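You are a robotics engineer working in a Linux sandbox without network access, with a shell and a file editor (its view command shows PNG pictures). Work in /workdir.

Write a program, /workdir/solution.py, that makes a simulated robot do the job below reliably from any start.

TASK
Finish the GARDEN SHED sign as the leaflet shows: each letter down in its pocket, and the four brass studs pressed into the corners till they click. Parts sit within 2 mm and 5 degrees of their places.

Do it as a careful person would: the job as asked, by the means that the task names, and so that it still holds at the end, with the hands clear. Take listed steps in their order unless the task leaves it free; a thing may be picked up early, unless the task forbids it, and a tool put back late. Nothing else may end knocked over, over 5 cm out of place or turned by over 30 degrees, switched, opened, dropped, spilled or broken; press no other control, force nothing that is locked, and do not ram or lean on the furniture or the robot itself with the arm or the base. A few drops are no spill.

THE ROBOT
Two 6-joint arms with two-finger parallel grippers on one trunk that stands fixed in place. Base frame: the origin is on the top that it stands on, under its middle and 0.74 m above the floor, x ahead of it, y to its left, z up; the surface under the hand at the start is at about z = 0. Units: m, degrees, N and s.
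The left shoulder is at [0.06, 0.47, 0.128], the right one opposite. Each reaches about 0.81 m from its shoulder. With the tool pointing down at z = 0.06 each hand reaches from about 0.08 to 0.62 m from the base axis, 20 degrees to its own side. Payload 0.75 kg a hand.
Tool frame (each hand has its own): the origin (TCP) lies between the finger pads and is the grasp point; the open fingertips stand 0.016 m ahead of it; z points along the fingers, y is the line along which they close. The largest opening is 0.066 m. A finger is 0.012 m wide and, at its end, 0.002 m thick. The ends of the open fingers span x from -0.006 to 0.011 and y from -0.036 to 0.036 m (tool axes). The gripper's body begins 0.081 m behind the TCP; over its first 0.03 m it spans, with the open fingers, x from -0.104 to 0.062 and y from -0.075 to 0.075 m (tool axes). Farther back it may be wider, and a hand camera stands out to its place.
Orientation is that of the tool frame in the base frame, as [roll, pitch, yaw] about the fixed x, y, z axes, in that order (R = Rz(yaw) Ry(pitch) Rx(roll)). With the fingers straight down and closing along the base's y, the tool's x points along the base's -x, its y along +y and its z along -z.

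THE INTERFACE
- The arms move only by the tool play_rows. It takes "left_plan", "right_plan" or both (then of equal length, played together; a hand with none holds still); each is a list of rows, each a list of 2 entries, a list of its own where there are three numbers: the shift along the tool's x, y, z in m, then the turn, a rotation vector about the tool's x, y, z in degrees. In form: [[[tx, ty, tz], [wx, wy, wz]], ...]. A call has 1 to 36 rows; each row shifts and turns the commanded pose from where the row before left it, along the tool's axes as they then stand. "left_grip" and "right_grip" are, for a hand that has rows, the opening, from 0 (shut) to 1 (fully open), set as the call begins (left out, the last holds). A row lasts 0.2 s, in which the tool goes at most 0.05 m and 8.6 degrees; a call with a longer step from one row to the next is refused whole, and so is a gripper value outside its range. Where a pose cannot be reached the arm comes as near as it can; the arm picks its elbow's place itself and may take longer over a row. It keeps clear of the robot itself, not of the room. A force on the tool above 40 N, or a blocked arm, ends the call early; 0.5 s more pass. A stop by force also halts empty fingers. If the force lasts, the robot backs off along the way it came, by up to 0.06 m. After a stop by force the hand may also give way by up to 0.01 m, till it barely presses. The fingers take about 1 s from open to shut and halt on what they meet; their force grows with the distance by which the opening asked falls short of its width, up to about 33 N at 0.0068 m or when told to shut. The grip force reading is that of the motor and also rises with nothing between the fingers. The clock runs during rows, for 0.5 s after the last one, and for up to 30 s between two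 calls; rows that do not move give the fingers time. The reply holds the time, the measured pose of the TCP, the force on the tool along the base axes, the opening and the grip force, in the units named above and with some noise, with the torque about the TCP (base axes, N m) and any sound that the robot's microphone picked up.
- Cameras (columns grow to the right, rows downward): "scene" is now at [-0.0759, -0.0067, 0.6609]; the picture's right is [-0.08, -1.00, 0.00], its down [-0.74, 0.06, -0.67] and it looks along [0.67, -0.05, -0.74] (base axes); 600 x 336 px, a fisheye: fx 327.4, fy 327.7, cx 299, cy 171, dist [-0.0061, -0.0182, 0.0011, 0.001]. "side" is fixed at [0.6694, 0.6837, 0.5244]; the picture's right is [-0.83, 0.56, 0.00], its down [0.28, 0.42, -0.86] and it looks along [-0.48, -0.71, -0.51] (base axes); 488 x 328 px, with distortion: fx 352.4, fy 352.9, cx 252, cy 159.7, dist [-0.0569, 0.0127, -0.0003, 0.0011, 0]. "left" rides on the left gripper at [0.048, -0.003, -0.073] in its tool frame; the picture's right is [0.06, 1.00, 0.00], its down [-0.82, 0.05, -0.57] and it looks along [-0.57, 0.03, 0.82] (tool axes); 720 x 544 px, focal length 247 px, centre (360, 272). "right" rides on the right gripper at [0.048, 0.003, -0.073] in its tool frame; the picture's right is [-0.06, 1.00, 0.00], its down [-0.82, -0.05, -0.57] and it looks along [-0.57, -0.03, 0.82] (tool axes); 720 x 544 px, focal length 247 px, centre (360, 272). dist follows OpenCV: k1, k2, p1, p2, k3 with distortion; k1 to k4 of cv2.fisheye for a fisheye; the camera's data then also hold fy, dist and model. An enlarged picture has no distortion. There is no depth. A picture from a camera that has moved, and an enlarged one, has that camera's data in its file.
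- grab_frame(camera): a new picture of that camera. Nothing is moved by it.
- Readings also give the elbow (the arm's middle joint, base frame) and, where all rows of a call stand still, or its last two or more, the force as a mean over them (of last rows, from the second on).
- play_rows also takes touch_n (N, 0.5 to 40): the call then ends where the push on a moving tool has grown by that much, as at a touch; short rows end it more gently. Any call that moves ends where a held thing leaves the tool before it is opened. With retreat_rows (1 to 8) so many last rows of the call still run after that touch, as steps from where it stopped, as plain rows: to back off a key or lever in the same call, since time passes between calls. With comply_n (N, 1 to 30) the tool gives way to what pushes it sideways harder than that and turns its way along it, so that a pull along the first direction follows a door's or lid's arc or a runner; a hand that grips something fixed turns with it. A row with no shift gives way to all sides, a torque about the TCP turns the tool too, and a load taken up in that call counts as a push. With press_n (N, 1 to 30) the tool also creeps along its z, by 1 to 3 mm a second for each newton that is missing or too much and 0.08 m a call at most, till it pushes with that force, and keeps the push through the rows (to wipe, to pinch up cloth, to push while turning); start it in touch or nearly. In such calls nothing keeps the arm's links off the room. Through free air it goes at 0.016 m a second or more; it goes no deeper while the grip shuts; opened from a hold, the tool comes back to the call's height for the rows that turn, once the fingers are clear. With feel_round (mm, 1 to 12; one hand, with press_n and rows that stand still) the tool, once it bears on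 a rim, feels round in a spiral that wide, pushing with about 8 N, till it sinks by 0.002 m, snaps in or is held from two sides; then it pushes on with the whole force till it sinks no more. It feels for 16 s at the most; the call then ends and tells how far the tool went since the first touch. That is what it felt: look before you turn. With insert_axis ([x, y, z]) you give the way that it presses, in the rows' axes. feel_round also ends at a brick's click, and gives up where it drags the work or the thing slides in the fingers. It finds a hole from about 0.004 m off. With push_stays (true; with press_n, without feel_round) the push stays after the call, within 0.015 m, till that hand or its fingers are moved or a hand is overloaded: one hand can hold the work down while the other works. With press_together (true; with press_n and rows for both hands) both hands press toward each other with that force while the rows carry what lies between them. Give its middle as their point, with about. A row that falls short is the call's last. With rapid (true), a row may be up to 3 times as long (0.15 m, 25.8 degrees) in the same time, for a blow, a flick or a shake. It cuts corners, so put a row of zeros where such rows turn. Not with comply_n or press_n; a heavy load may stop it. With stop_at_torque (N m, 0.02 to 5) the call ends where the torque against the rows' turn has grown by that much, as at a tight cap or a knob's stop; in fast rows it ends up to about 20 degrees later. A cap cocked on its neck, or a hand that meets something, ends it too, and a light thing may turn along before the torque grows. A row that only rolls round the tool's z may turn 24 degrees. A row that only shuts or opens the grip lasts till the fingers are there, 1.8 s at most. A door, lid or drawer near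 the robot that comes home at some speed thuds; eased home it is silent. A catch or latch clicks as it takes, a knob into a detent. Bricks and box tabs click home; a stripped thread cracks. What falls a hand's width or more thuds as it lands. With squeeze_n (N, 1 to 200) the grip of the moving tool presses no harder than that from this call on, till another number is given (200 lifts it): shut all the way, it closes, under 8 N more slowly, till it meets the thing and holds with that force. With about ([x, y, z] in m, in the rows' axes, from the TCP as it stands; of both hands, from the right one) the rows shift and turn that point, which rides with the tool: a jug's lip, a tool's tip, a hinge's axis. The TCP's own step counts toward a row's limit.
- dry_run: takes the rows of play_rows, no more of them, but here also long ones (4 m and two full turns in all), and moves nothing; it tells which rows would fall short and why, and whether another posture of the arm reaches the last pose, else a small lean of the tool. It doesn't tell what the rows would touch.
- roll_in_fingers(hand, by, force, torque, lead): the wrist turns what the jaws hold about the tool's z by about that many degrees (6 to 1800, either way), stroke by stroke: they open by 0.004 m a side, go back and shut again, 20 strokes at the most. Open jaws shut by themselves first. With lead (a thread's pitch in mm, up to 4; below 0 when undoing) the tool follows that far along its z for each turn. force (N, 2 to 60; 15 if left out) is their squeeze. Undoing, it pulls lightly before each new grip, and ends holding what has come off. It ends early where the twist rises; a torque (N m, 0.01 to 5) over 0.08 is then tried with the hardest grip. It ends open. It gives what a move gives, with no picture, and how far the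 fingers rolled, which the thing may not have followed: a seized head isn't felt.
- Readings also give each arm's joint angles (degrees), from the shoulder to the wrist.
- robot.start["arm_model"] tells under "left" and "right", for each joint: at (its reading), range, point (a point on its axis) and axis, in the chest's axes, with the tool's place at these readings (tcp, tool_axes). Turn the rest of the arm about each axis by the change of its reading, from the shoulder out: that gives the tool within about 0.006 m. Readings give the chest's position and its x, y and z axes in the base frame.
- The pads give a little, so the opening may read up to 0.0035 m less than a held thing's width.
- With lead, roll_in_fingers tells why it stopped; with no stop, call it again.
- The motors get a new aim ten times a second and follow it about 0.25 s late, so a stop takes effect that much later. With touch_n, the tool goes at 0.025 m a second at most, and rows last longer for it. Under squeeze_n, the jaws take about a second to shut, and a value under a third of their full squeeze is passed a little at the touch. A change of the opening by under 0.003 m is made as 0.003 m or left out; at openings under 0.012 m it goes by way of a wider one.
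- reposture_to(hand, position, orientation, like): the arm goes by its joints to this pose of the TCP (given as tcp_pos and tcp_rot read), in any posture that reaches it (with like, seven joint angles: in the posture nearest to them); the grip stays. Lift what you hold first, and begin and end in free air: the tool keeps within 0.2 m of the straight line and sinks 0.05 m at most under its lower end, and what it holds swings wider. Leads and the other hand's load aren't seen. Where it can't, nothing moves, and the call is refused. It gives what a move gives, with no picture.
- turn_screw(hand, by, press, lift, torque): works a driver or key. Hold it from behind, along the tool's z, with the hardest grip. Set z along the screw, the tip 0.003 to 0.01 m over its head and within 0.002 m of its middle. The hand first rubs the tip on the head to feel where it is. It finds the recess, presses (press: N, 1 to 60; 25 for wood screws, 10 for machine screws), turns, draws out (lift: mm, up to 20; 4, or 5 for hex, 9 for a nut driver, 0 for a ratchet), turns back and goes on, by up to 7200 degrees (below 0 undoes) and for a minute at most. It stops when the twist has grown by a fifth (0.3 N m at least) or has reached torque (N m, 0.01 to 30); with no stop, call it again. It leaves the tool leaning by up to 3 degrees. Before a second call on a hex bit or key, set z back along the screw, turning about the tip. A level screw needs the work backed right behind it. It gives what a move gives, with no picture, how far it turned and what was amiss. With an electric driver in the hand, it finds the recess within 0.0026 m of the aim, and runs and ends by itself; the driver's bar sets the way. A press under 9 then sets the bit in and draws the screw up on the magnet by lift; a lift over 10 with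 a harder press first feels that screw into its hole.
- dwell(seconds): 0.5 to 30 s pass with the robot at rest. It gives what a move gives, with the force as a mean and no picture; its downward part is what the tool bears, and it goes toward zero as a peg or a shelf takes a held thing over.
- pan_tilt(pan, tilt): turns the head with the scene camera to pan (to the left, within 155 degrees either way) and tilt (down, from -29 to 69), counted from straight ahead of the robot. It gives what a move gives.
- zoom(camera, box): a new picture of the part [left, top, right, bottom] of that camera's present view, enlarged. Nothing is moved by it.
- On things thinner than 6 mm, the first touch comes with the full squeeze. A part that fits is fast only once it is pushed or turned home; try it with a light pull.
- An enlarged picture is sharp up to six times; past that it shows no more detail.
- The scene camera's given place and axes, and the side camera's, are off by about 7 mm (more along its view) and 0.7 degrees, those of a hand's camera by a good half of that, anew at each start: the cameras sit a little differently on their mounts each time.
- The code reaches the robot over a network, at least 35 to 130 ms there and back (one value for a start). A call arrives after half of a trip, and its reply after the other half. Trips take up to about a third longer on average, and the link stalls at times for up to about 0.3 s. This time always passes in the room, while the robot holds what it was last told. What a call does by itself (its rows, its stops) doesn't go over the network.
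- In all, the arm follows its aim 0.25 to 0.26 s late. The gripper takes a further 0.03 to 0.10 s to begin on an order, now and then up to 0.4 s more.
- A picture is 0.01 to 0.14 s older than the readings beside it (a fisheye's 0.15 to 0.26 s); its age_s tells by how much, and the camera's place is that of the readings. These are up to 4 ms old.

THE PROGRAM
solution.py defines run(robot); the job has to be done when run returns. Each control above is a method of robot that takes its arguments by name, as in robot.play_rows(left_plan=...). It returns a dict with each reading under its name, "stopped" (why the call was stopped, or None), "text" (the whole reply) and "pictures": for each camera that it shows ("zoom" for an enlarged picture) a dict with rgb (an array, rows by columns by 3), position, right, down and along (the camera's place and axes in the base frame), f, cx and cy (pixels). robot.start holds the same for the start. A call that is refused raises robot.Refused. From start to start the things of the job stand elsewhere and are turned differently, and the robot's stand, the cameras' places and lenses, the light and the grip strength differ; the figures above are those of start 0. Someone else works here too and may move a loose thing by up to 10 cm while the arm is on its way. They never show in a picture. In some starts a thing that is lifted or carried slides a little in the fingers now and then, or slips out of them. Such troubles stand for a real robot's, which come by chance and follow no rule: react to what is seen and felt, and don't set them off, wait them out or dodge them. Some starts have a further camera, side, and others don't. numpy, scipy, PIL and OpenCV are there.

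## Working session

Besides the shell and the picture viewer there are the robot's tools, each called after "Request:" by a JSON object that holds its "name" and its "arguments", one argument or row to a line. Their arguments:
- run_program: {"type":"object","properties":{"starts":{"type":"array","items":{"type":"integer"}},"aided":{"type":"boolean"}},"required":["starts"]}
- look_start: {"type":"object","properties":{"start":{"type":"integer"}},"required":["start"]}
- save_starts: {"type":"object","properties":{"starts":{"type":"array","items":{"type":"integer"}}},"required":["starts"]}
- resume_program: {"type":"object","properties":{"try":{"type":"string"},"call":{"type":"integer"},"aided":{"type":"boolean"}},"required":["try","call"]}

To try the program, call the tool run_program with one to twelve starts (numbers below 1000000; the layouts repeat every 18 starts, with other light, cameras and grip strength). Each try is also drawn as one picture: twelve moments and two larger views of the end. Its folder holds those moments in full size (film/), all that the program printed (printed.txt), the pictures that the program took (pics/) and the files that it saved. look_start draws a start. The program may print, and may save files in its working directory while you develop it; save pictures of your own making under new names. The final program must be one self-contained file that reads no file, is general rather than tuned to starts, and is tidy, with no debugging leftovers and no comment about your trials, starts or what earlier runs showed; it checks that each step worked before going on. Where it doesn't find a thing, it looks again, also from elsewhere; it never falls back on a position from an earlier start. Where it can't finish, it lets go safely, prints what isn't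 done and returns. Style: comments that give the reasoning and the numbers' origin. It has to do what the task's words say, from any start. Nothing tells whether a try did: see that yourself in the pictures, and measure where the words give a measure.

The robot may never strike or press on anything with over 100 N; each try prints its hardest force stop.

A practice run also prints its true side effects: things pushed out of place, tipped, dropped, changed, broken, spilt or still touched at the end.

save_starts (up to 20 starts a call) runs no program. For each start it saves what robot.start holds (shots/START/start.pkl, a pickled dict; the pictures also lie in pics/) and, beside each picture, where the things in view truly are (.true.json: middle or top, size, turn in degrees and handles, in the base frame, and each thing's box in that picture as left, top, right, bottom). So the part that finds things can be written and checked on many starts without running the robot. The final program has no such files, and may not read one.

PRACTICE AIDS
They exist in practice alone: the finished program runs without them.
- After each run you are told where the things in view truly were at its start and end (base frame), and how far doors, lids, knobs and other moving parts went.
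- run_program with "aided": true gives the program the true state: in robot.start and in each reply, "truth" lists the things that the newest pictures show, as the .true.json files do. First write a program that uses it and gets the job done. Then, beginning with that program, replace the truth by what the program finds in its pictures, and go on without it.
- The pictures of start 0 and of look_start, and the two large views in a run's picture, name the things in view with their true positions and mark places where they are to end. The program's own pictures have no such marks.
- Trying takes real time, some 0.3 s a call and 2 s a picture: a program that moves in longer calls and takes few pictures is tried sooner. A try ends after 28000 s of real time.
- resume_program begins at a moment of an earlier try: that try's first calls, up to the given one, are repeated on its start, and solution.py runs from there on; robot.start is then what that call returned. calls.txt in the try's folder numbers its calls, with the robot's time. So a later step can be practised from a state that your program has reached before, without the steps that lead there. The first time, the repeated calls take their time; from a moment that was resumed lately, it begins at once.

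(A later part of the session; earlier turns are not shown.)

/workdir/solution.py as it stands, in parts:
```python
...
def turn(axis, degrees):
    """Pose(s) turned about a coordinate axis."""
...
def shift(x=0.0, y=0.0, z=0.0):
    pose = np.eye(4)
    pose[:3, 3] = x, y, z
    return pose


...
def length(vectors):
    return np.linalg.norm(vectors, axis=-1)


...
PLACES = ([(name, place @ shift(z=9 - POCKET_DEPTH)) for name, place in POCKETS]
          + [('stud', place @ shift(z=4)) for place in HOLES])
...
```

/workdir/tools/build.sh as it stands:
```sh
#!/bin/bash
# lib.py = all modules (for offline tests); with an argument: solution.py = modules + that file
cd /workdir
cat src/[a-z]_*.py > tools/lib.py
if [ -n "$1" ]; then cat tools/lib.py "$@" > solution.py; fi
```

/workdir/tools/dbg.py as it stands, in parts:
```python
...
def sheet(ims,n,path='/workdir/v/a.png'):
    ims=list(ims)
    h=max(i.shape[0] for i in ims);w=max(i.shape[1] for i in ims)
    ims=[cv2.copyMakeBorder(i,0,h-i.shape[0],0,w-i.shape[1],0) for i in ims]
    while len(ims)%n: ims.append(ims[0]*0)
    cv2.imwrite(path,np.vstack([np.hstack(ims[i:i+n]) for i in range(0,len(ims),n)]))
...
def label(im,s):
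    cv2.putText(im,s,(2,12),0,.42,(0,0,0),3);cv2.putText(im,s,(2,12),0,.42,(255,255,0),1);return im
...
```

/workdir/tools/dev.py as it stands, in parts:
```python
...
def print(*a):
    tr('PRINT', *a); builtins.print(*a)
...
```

View /workdir/runs/023_start211/film.png

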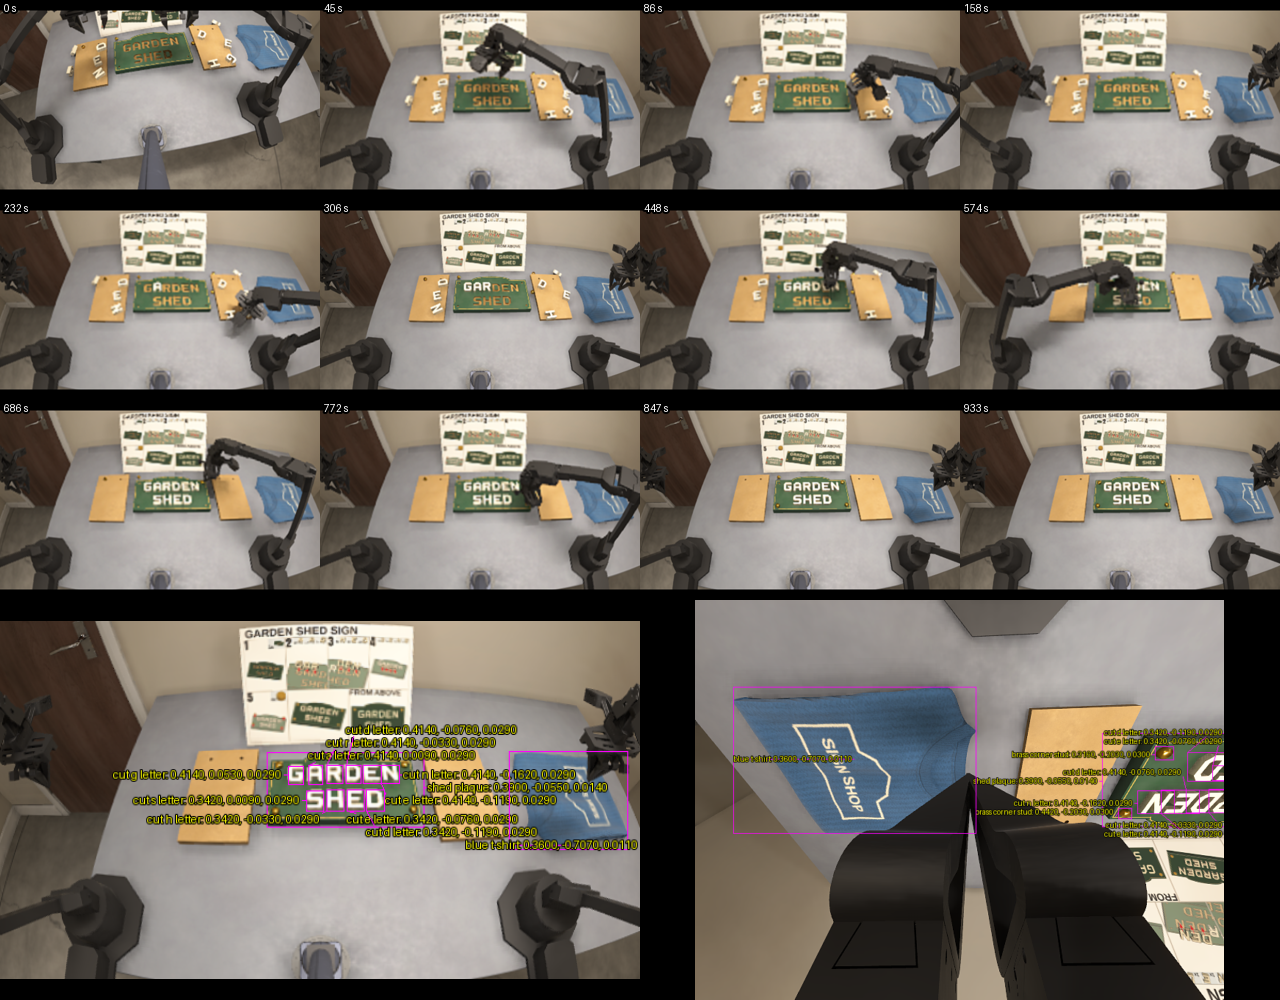

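```bash
cd /workdir; cat > tools/t28.py <<'EOF'
from dbg import *
# start: plaque x y yaw; G A R D E N S H E D (x y yaw); 4 studs (x y)   [z read 0.029 / 0.030 throughout]
D='''200: 360 -101 5; 251 -86 5, 294 -82 5, 337 -79 5, 380 -75 5, 386 -147 5, 465 -68 -175, 300 -154 -175, 343 -150 -175, 423 -71 5, 428 -143 5, 514 -162, 209 -61, 219 -187, 503 -36
201: 422 4 -85; 435 114 -84, 440 70 -85, 444 28 -84, 448 -15 -85, 376 -22 -84, 456 -100 -85, 368 64 95, 372 21 96, 452 -58 -84, 380 -65 -85, 334 144, 363 -150, 460 156, 488 -138
202: 354 -16 -169; 464 -19 -169, 422 -27 -169, 380 -36 -169, 282 19 -169, 324 27 -170, 253 -60 -169, 408 44 11, 366 36 -169, 295 -51 -169, 338 -44 -169, 486 85, 195 29, 509 -39, 219 -95
203: 336 -68 17; 226 -76 17, 267 -63 16, 309 -51 17, 350 -38 17, 371 -107 17, 433 -14 16, 288 -132 17, 329 -120 -163, 391 -26 17, 412 -95 17, 499 -96, 463 24, 180 -60, 215 -181
204: 410 -60 -90; 433 48 -90, 434 5 -90, 434 -38 -90, 435 -81 -89, 362 -82 -90, 435 -167 90, 362 5 -90, 362 -38 90, 434 -124 -90, 363 -125 -89, 335 88, 461 89, 337 -208, 463 -207
205: 346 -69 177; 452 -98 178, 410 -96 177, 367 -94 178, 323 -93 177, 327 -20 177, 238 -89 -2, 413 -24 177, 369 -22 -3, 281 -91 178, 284 -19 177, 196 -114, 202 11, 497 -2, 492 -128
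206: 362 26 6; 252 38 7, 295 42 7, 337 48 6, 431 -14 6, 423 57 6, 466 62 7, 303 -29 6, 346 -24 -174, 389 -19 6, 380 52 7, 209 61, 223 -64, 517 -31, 503 94
207: 419 -61 -92; 445 46 -91, 444 2 -91, 443 -41 -92, 442 -84 -91, 370 -82 -92, 440 -169 -92, 373 4 -92, 371 -39 -92, 441 -127 -92, 368 -124 -92, 466 -211, 475 85, 340 -207, 349 89
208: 317 35 -98; 355 139 -98, 349 96 -98, 343 53 -98, 261 -22 -98, 267 20 -98, 326 -74 -98, 278 106 82, 272 63 82, 332 -32 -98, 338 11 -98, 264 192, 349 -118, 224 -102, 388 175
209: 390 -55 -90; 414 52 -90, 414 9 -90, 414 -33 -90, 414 -77 -90, 342 -77 -90, 414 -163 -90, 342 10 -90, 342 -34 -90, 414 -119 -90, 342 -119 -90, 316 93, 316 -203, 442 -203, 442 93
210: 336 -91 173; 440 -128 173, 397 -123 173, 354 -117 173, 312 -113 174, 321 -41 173, 226 -102 173, 405 -51 173, 363 -46 173, 269 -107 173, 278 -36 174, 477 -160, 198 0, 183 -125, 492 -35
211: 390 -55 -90; 414 53 -90, 414 9 -90, 414 -33 -90, 414 -76 -90, 342 -76 -90, 414 -162 -90, 342 9 89, 342 -33 90, 414 -119 -90, 342 -119 -90, 316 93, 442 93, 442 -203, 316 -203'''
ims=[]
for l in D.split('\n'):
    s,r=l.split(':');p,r=r.split(';');p=np.array(p.split(),float);P=[np.array(x.split(),float) for x in r.split(',')];N=list('GARDENSHED')+['stud']*4
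    best=None
    for dy in np.arange(-.5,.51,.05):  # the plaque's turn is told to the nearest degree
        T=shift(*p[:2])@turn(Z,p[2]+dy)
        m=[min((length((T@q)[:2,3]-x[:2]),k) for k,(n2,q) in enumerate(PLACES) if n2==n) for n,x in zip(N,P)]
        e=np.array([a for a,_ in m])
        if best is None or (e**2).sum()<best[0]: best=((e**2).sum(),e.max(),len({k for _,k in m}))
    ang=max(abs((x[2]-p[2]+(w:=180 if n in 'HNS' else 360)/2)%w-w/2) for n,x in zip(N[:10],P))
    print(s,f'worst offset {best[1]:.1f} mm, worst turn {ang:.0f} deg, places filled {best[2]}')
    f=sorted(glob.glob(f'/workdir/runs/023_start{s}/pics/*zoom*.png'))[-1];im=cv2.imread(f);ims.append(label(cv2.resize(im,(310,int(310*im.shape[0]/im.shape[1])),interpolation=cv2.INTER_AREA)[:290].copy(),s))
sheet(ims,4)
EOF
python tools/t28.py; cmp solution.py runs/023_start211/solution.py && echo same file
```

```text
200 worst offset 1.1 mm, worst turn 0 deg, places filled 14
201 worst offset 0.9 mm, worst turn 1 deg, places filled 14
202 worst offset 0.8 mm, worst turn 1 deg, places filled 14
203 worst offset 1.1 mm, worst turn 1 deg, places filled 14
204 worst offset 0.9 mm, worst turn 1 deg, places filled 14
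205 worst offset 1.1 mm, worst turn 1 deg, places filled 14
206 worst offset 1.1 mm, worst turn 1 deg, places filled 14
207 worst offset 1.2 mm, worst turn 1 deg, places filled 14
208 worst offset 0.9 mm, worst turn 0 deg, places filled 14
209 worst offset 0.5 mm, worst turn 0 deg, places filled 14
210 worst offset 0.8 mm, worst turn 1 deg, places filled 14
211 worst offset 0.5 mm, worst turn 1 deg, places filled 14
same file
```

View /workdir/v/a.png

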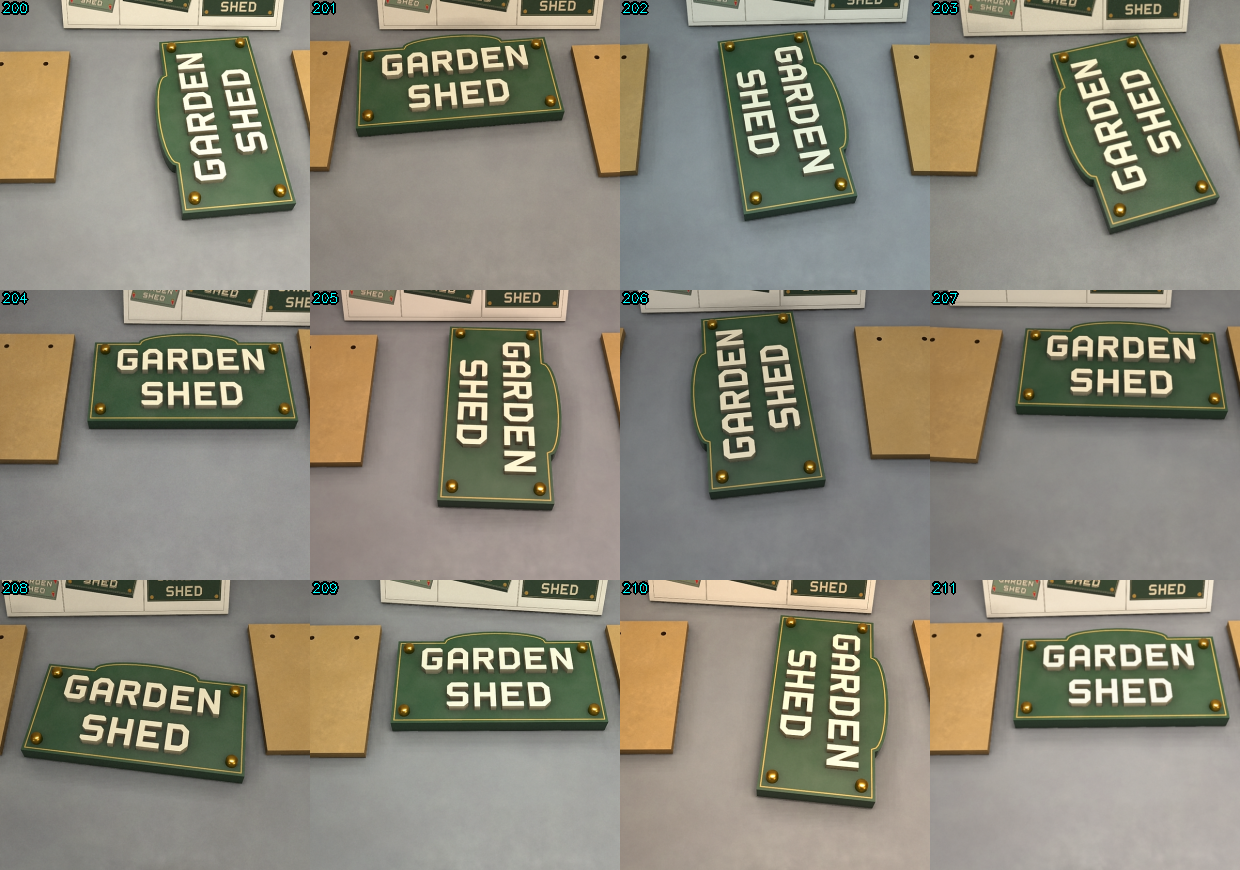

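```bash
cd /workdir; cp solution.py /workdir/tools/final_023.py; tools/build.sh tools/dev.py
```

```text
(no output)
```

Request:
{"name": "run_program", "arguments": {
  "starts": [201,203,211],
  "aided": true
}}

```text
start 201: the program ran to its end; ended at 1105 s after 739 calls; force stops 0; side effects: none; picture: runs/024_start201/film.png
truly, at the start (base frame, m): shed plaque middle [0.422, 0.004, 0.014], turned -85.0 degrees; cut g letter middle [0.343, -0.213, 0.026], turned 104.0 degrees; cut a letter middle [0.366, 0.356, 0.026], turned -135.0 degrees; cut r letter middle [0.288, 0.372, 0.02], turned -177.0 degrees; cut d letter middle [0.346, -0.315, 0.026], turned -172.0 degrees; cut e letter middle [0.299, 0.304, 0.026], turned -173.0 degrees; cut n letter middle [0.301, 0.236, 0.026], turned 91.0 degrees; cut s letter middle [0.255, -0.228, 0.026], turned -53.0 degrees; cut h letter middle [0.413, -0.234, 0.026], turned -101.0 degrees; cut e letter middle [0.283, -0.334, 0.026], turned -92.0 degrees; cut d letter middle [0.462, 0.27, 0.026], turned 133.0 degrees; brass corner stud middle [0.48, 0.32, 0.02], turned -90.0 degrees; brass corner stud middle [0.558, 0.288, 0.009], turned 89.0 degrees; brass corner stud middle [0.467, -0.173, 0.009], turned 67.0 degrees; brass corner stud middle [0.355, -0.403, 0.009], turned -95.0 degrees; letter board middle [0.38, 0.28, 0.009], turned -90.0 degrees
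truly, at the end (base frame, m): shed plaque middle [0.422, 0.004, 0.014], turned -85.0 degrees; cut g letter middle [0.436, 0.113, 0.029], turned -84.0 degrees; cut a letter middle [0.44, 0.07, 0.029], turned -85.0 degrees; cut r letter middle [0.444, 0.028, 0.029], turned -85.0 degrees; cut d letter middle [0.448, -0.015, 0.029], turned -85.0 degrees; cut e letter middle [0.377, -0.022, 0.029], turned -84.0 degrees; cut n letter middle [0.456, -0.1, 0.029], turned -85.0 degrees; cut s letter middle [0.368, 0.063, 0.029], turned 95.0 degrees; cut h letter middle [0.372, 0.02, 0.029], turned 95.0 degrees; cut e letter middle [0.452, -0.058, 0.029], turned -85.0 degrees; cut d letter middle [0.38, -0.065, 0.029], turned -85.0 degrees; brass corner stud middle [0.334, 0.144, 0.03], turned 53.0 degrees; brass corner stud middle [0.362, -0.15, 0.03], turned 25.0 degrees; brass corner stud middle [0.46, 0.156, 0.03], turned -58.0 degrees; brass corner stud middle [0.488, -0.138, 0.03], turned -60.0 degrees; blue t-shirt middle [0.36, -0.657, 0.011], its own corners (two of the hem, then the upper outer ends) [[0.314, -0.5, 0.009], [0.406, -0.5, 0.01], [0.46, -0.602, 0.01], [0.259, -0.602, 0.01]], the middle of its top edge [0.36, -0.474, 0.002], 29% lying open
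The sign is finished.

start 203: the program ran to its end; ended at 844 s after 635 calls; force stops 0; side effects: none; picture: runs/024_start203/film.png
truly, at the start (base frame, m): shed plaque middle [0.336, -0.068, 0.014], turned 17.0 degrees; cut g letter middle [0.363, -0.264, 0.026], turned -25.0 degrees; cut a letter middle [0.384, 0.296, 0.026], turned -30.0 degrees; cut r letter middle [0.276, 0.303, 0.026], turned 16.0 degrees; cut d letter middle [0.433, -0.284, 0.026], turned -132.0 degrees; cut e letter middle [0.368, 0.19, 0.026], turned -77.0 degrees; cut n letter middle [0.262, 0.213, 0.026], turned 148.0 degrees; cut s letter middle [0.298, -0.281, 0.026], turned 95.0 degrees; cut h letter middle [0.37, -0.38, 0.026], turned -79.0 degrees; cut e letter middle [0.273, -0.351, 0.026], turned -62.0 degrees; cut d letter middle [0.43, 0.182, 0.026], turned 6.0 degrees; brass corner stud middle [0.48, 0.268, 0.02], turned -91.0 degrees; brass corner stud middle [0.358, 0.09, 0.008], turned -132.0 degrees; brass corner stud middle [0.438, -0.478, 0.008], turned 5.0 degrees; brass corner stud middle [0.48, -0.38, 0.02], turned -90.0 degrees; letter board middle [0.379, 0.23, 0.009], turned -91.0 degrees
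truly, at the end (base frame, m): shed plaque middle [0.336, -0.068, 0.014], turned 17.0 degrees; cut g letter middle [0.226, -0.075, 0.029], turned 17.0 degrees; cut a letter middle [0.267, -0.063, 0.029], turned 17.0 degrees; cut r letter middle [0.309, -0.051, 0.029], turned 17.0 degrees; cut d letter middle [0.35, -0.038, 0.029], turned 16.0 degrees; cut e letter middle [0.371, -0.108, 0.029], turned 17.0 degrees; cut n letter middle [0.432, -0.014, 0.029], turned 17.0 degrees; cut s letter middle [0.288, -0.132, 0.029], turned 17.0 degrees; cut h letter middle [0.329, -0.12, 0.029], turned -163.0 degrees; cut e letter middle [0.392, -0.026, 0.029], turned 16.0 degrees; cut d letter middle [0.412, -0.095, 0.029], turned 17.0 degrees; brass corner stud middle [0.499, -0.096, 0.03], turned 107.0 degrees; brass corner stud middle [0.463, 0.024, 0.03], turned 112.0 degrees; brass corner stud middle [0.18, -0.06, 0.03], turned -105.0 degrees; brass corner stud middle [0.216, -0.181, 0.03], turned -55.0 degrees; blue t-shirt middle [0.36, -0.707, 0.011], its own corners (two of the hem, then the upper outer ends) [[0.315, -0.55, 0.009], [0.407, -0.549, 0.01], [0.46, -0.652, 0.01], [0.259, -0.652, 0.01]], the middle of its top edge [0.36, -0.524, 0.002], 29% lying open
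Trying again: the R is not where it was
Trying again: the right arm was stopped: stopped in row 21 (right hand): the held thing left the tool; the commanded pose is now the measured one
The sign is finished.

start 211: the program ran to its end; ended at 877 s after 623 calls; force stops 0; side effects: none; picture: runs/024_start211/film.png
truly, at the start (base frame, m): shed plaque middle [0.39, -0.055, 0.014], turned -90.0 degrees; cut g letter middle [0.28, -0.398, 0.026], turned 129.0 degrees; cut a letter middle [0.357, 0.33, 0.017], turned 66.0 degrees; cut r letter middle [0.474, 0.324, 0.018], turned 78.0 degrees; cut d letter middle [0.432, -0.304, 0.026], turned -124.0 degrees; cut e letter middle [0.37, 0.19, 0.026], turned -76.0 degrees; cut n letter middle [0.301, 0.183, 0.026], turned 29.0 degrees; cut s letter middle [0.521, -0.417, 0.018], turned -44.0 degrees; cut h letter middle [0.264, -0.306, 0.026], turned 7.0 degrees; cut e letter middle [0.368, -0.418, 0.026], turned -115.0 degrees; cut d letter middle [0.447, 0.173, 0.026], turned 11.0 degrees; brass corner stud middle [0.48, 0.27, 0.02], turned -90.0 degrees; brass corner stud middle [0.497, 0.101, 0.009], turned 0.0 degrees; brass corner stud middle [0.4, -0.251, 0.009], turned -145.0 degrees; brass corner stud middle [0.519, -0.28, 0.009], turned 47.0 degrees; letter board middle [0.38, 0.23, 0.009], turned -90.0 degrees
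truly, at the end (base frame, m): shed plaque middle [0.39, -0.055, 0.014], turned -90.0 degrees; cut g letter middle [0.414, 0.053, 0.029], turned -90.0 degrees; cut a letter middle [0.414, 0.01, 0.029], turned -90.0 degrees; cut r letter middle [0.414, -0.034, 0.029], turned -90.0 degrees; cut d letter middle [0.414, -0.077, 0.029], turned -90.0 degrees; cut e letter middle [0.342, -0.077, 0.029], turned -90.0 degrees; cut n letter middle [0.414, -0.163, 0.029], turned 90.0 degrees; cut s letter middle [0.342, 0.01, 0.029], turned 90.0 degrees; cut h letter middle [0.342, -0.034, 0.029], turned 90.0 degrees; cut e letter middle [0.414, -0.119, 0.029], turned -90.0 degrees; cut d letter middle [0.342, -0.12, 0.029], turned -90.0 degrees; brass corner stud middle [0.316, 0.093, 0.03], turned 122.0 degrees; brass corner stud middle [0.442, 0.093, 0.03], turned -106.0 degrees; brass corner stud middle [0.442, -0.203, 0.03], turned 28.0 degrees; brass corner stud middle [0.316, -0.203, 0.03], turned 45.0 degrees; blue t-shirt middle [0.36, -0.707, 0.011], its own corners (two of the hem, then the upper outer ends) [[0.314, -0.55, 0.009], [0.406, -0.55, 0.01], [0.46, -0.652, 0.01], [0.259, -0.652, 0.01]], the middle of its top edge [0.36, -0.524, 0.002], 29% lying open
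Trying again: the H is not where it was
The sign is finished.
```

```bash
cd /workdir; cp tools/final_023.py solution.py; python tools/sum.py 024; for r in 201 203; do ls runs/023_start$r/pics | grep png | sed 's/.png//; s/_zoom/z/; s/_left/L/; s/_right/R/; s/_scene/S/' | grep -v z | tr '\n' ' '; echo; echo; done; cat runs/023_start201/pics/100_*.json | head -c 700
```

```text
024_start201 1105s real 1316 F15 phantoms 0 lA>. rGv lG>.... lR32>.. lNv rN>. rD>. rE>. rH>.. rS>. lE>. lD>. lo>.P lo90v ro48>.P ro180v lo90v lo48>......P ro180v lo90v ro48>.(proud 1.3)P LOW v79:D0.64
024_start203 844s real 1048 F22 phantoms 0 lA>. rG>..... lR lR>.. lN>. rD> rD>. rE>. rH>. rS>. lE>. lD>... ro48>.(proud 1.5)P lo48>.P ro>.P lov ro>..P LOW v49:R0.13
      c152 v49 Trying again: the R is not where it was
      c239 v76 Trying again: the right arm was stopped: stopped in row 21 (right hand): the held thing left the tool; the commanded pose is
024_start211 877s real 1062 F15 phantoms 0 lA90v lA>. rG>. lR43>... lNv rN>. rD>. rE>. rH rH>. rS46>... lE>. lD>. ro>.P ro>.P lo>.P lo90v lo48>.P LOW v96:H0.16
      c294 v96 Trying again: the H is not where it was
000L 000R 000S 000_side 005S 014L 017L 019L 025R 028R 031R 033R 037S 081L 084L 091L 096L 100S 135L 142L 148L 151S 166L 169L 172L 178L 184L 190L 193S 226R 232R 237R 241S 258R 264R 269R 272S 286R 289R 296R 303R 309R 320R 326R 329R 337R 347R 357R 365R 371S 377R 383R 388R 391S 405R 413R 419R 422S 436R 439R 446R 450R 455R 458S 472L 475L 481L 486L 490S 504L 507L 510L 516L 519L 526L 536L 545L 548L 553L 557S 571L 579L 584L 595S 631R 634R 637R 647R 652R 664S 719L 725L 730L 741S 796R 799R 802R 813R 818R 828S 

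000L 000R 000S 000_side 005S 012L 014L 017L 020L 026R 029R 032R 034R 038S 078L 081L 088L 094L 097S 112R 120R 125R 129S 145L 148L 151L 158L 163L 167S 182L 185L 191L 194L 204L 209L 212S 227R 233R 238R 243S 258R 261R 269R 274R 279S 293R 302R 307R 310S 324R 334R 342R 352R 362R 367R 370S 386L 392L 395L 400L 403S 418L 421L 424L 432L 442L 445L 453L 463L 470L 480L 488L 496L 504L 507L 512S 537R 543R 548R 551S 565R 574R 579R 591S 605L 608L 614L 619L 632S 646R 655R 660R 670S 705R 711R 716R 728S 

{"position": [-0.0843, 0.0001, 0.6497], "right": [0.0012, -1.0, 0.0], "down": [-0.8289, -0.001, -0.5593], "along": [0.5593, 0.0007, -0.8289], "f": 327.4, "cx": 299.0, "cy": 171.0, "fy": 327.7, "dist": [-0.0061, -0.0182, 0.0011, 0.001], "model": "fisheye", "age_s": 0.201}
```

```bash
cd /workdir; cat > tools/t29.py <<'EOF'
from dbg import *
ims=[]
for s,ns in ((201,(286,296,303,309,320,326,329,337,347,357,365,383)),(203,(424,432,442,445,453,463,470,480,488,496,504,507))):
    for n in ns:
        f=glob.glob(f'/workdir/runs/023_start{s}/pics/{n-1:03d}_zoom*.png')[0];im=cv2.imread(f);ims.append(label(cv2.resize(im,(310,234),interpolation=cv2.INTER_AREA),f'{s} {n}'))
sheet(ims,4)
EOF
python tools/t29.py; sed -n '505,540p' runs/023_start203/calls.txt | tr '\n' ';'
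```

```text
505 650.7 s grab_frame;506 652.2 s play_rows;507 653.2 s play_rows;508 655.2 s play_rows;509 655.3 s zoom;510 655.5 s grab_frame;511 659.4 s play_rows;512 660.2 s reposture_to;513 660.2 s grab_frame;514 660.3 s zoom;515 660.4 s zoom;516 660.5 s zoom;517 665.7 s play_rows;518 665.8 s zoom;519 667.6 s play_rows;520 668.8 s play_rows;521 670.0 s play_rows;522 670.9 s play_rows;523 672.9 s play_rows;524 673.0 s zoom;525 678.0 s play_rows;526 678.1 s zoom;527 678.2 s grab_frame;528 679.6 s play_rows;529 680.8 s play_rows;530 681.8 s play_rows;531 682.8 s play_rows;532 683.7 s play_rows;533 684.7 s play_rows;534 686.5 s play_rows;535 686.5 s zoom;536 686.7 s grab_frame;537 688.0 s play_rows;538 688.9 s play_rows;539 690.9 s play_rows;540 691.0 s zoom;
```

View /workdir/v/a.png

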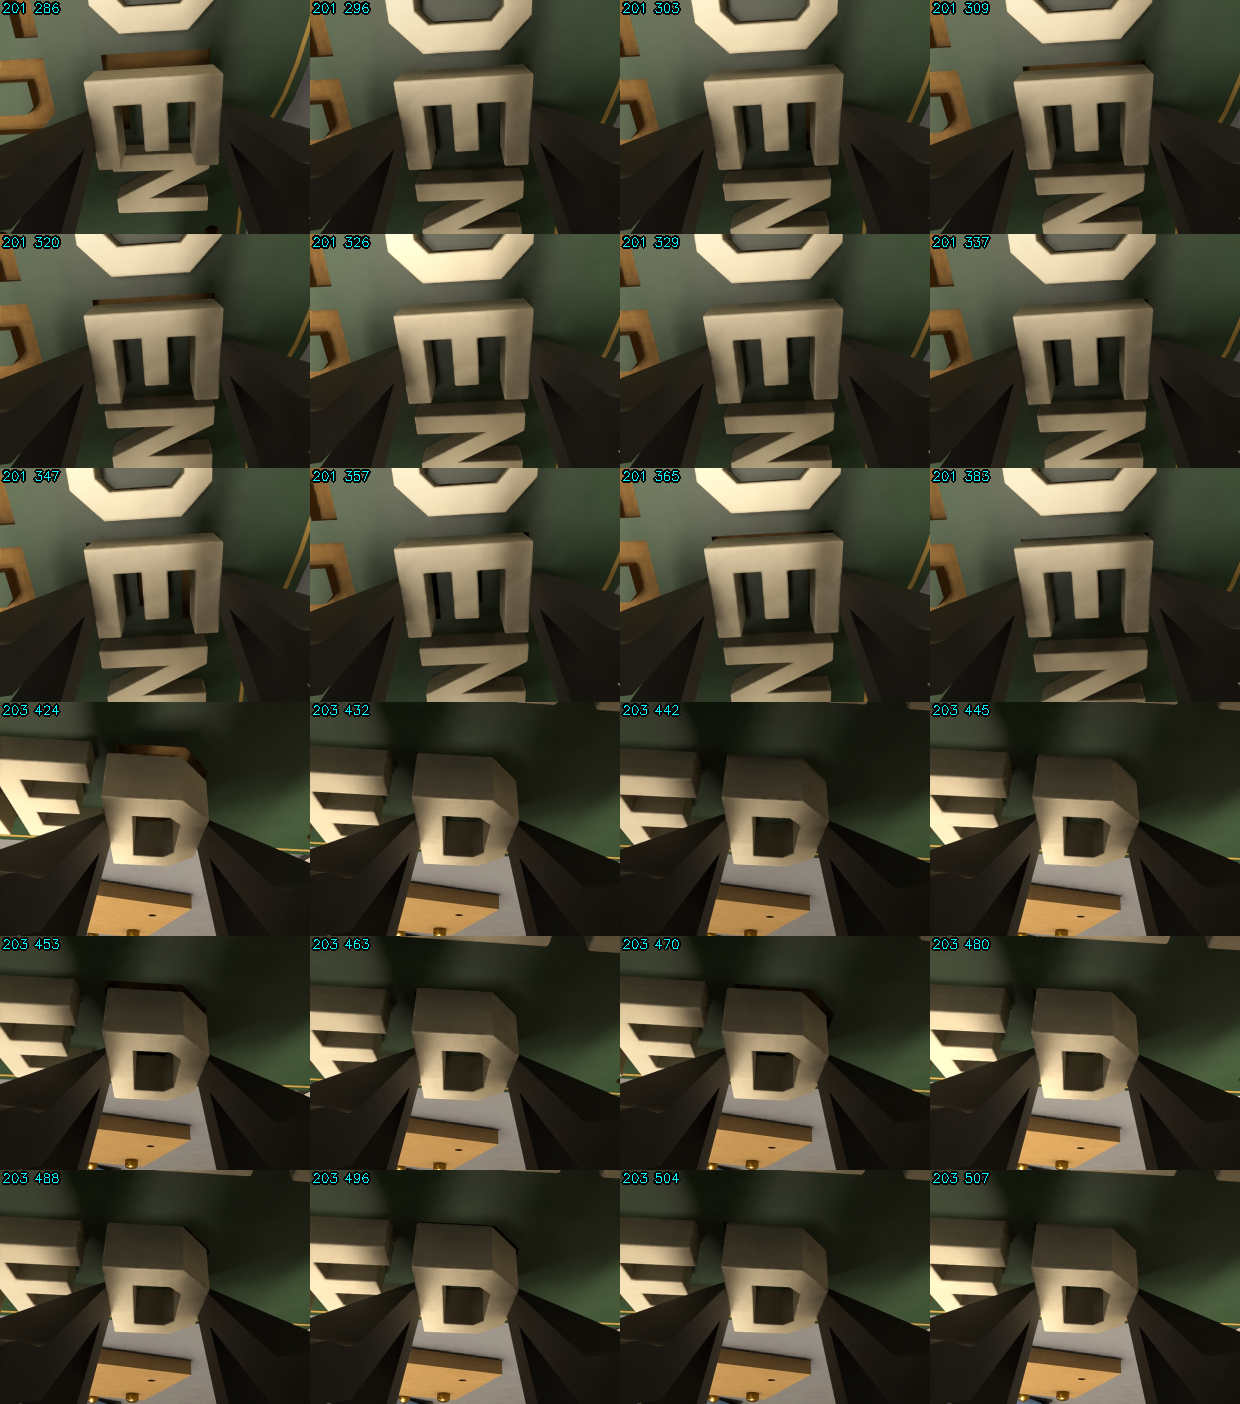

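```bash
cd /workdir; cmp solution.py runs/023_start211/solution.py && echo final in place; ls runs/023_start211/pics | grep png | sed 's/.png//; s/_zoom/z/; s/_left/L/; s/_right/R/; s/_scene/S/' | tr '\n' ' '
```

```text
final in place
000L 000R 000S 000_side 005S 006z 007z 008z 011z 012L 014L 017L 019L 024z 025R 028R 031R 033R 037S 038z 039z 040z 043z 046z 048z 051z 053z 056z 058z 064z 066z 069z 071z 074z 076z 079z 085z 088z 094z 097z 103z 106z 107L 113z 114L 119z 120L 123S 124z 125z 126z 128z 135z 138z 139R 142z 143R 145z 146R 155z 156R 161z 162R 165S 166z 167z 168z 170z 176z 180z 181L 184z 185L 189z 190L 194S 195z 196z 197z 199z 205z 208z 216z 223z 226z 227R 235z 236R 243z 244R 248z 249R 254S 255z 256z 257z 259z 265z 267z 268R 270z 271R 280z 281R 285z 286R 289S 290z 291z 292z 294z 300z 302z 303R 305z 306R 313z 314R 318z 319R 322S 323z 324z 325z 327z 333z 335z 336R 338z 339R 345z 346R 350z 351R 354S 355z 356z 357z 359z 365z 368z 369R 378z 379R 383z 384R 387S 388z 389z 390z 392z 398z 400z 401L 403z 404L 406z 407L 416z 417L 421z 422L 425S 426z 427z 428z 430z 436z 439z 440L 442z 443L 445z 446L 456z 457L 462z 463L 471z 472L 476z 477L 481S 482z 483z 484z 486z 492z 494z 495R 502z 503R 508z 509R 511z 518S 519z 520z 521z 524z 535S 536z 537z 538z 540z 542z 544z 550z 552z 553R 559z 560R 564z 565R 567z 575S 576z 577z 578z 580z 586z 588z 589L 596z 597L 601z 602L 604z 614S 615z 616z 617z 619z 625z 627z 633z 635z 637z 644z 646z 647L 654z 655L 659z 660L 662z 674S 675z 676z 677z 
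```

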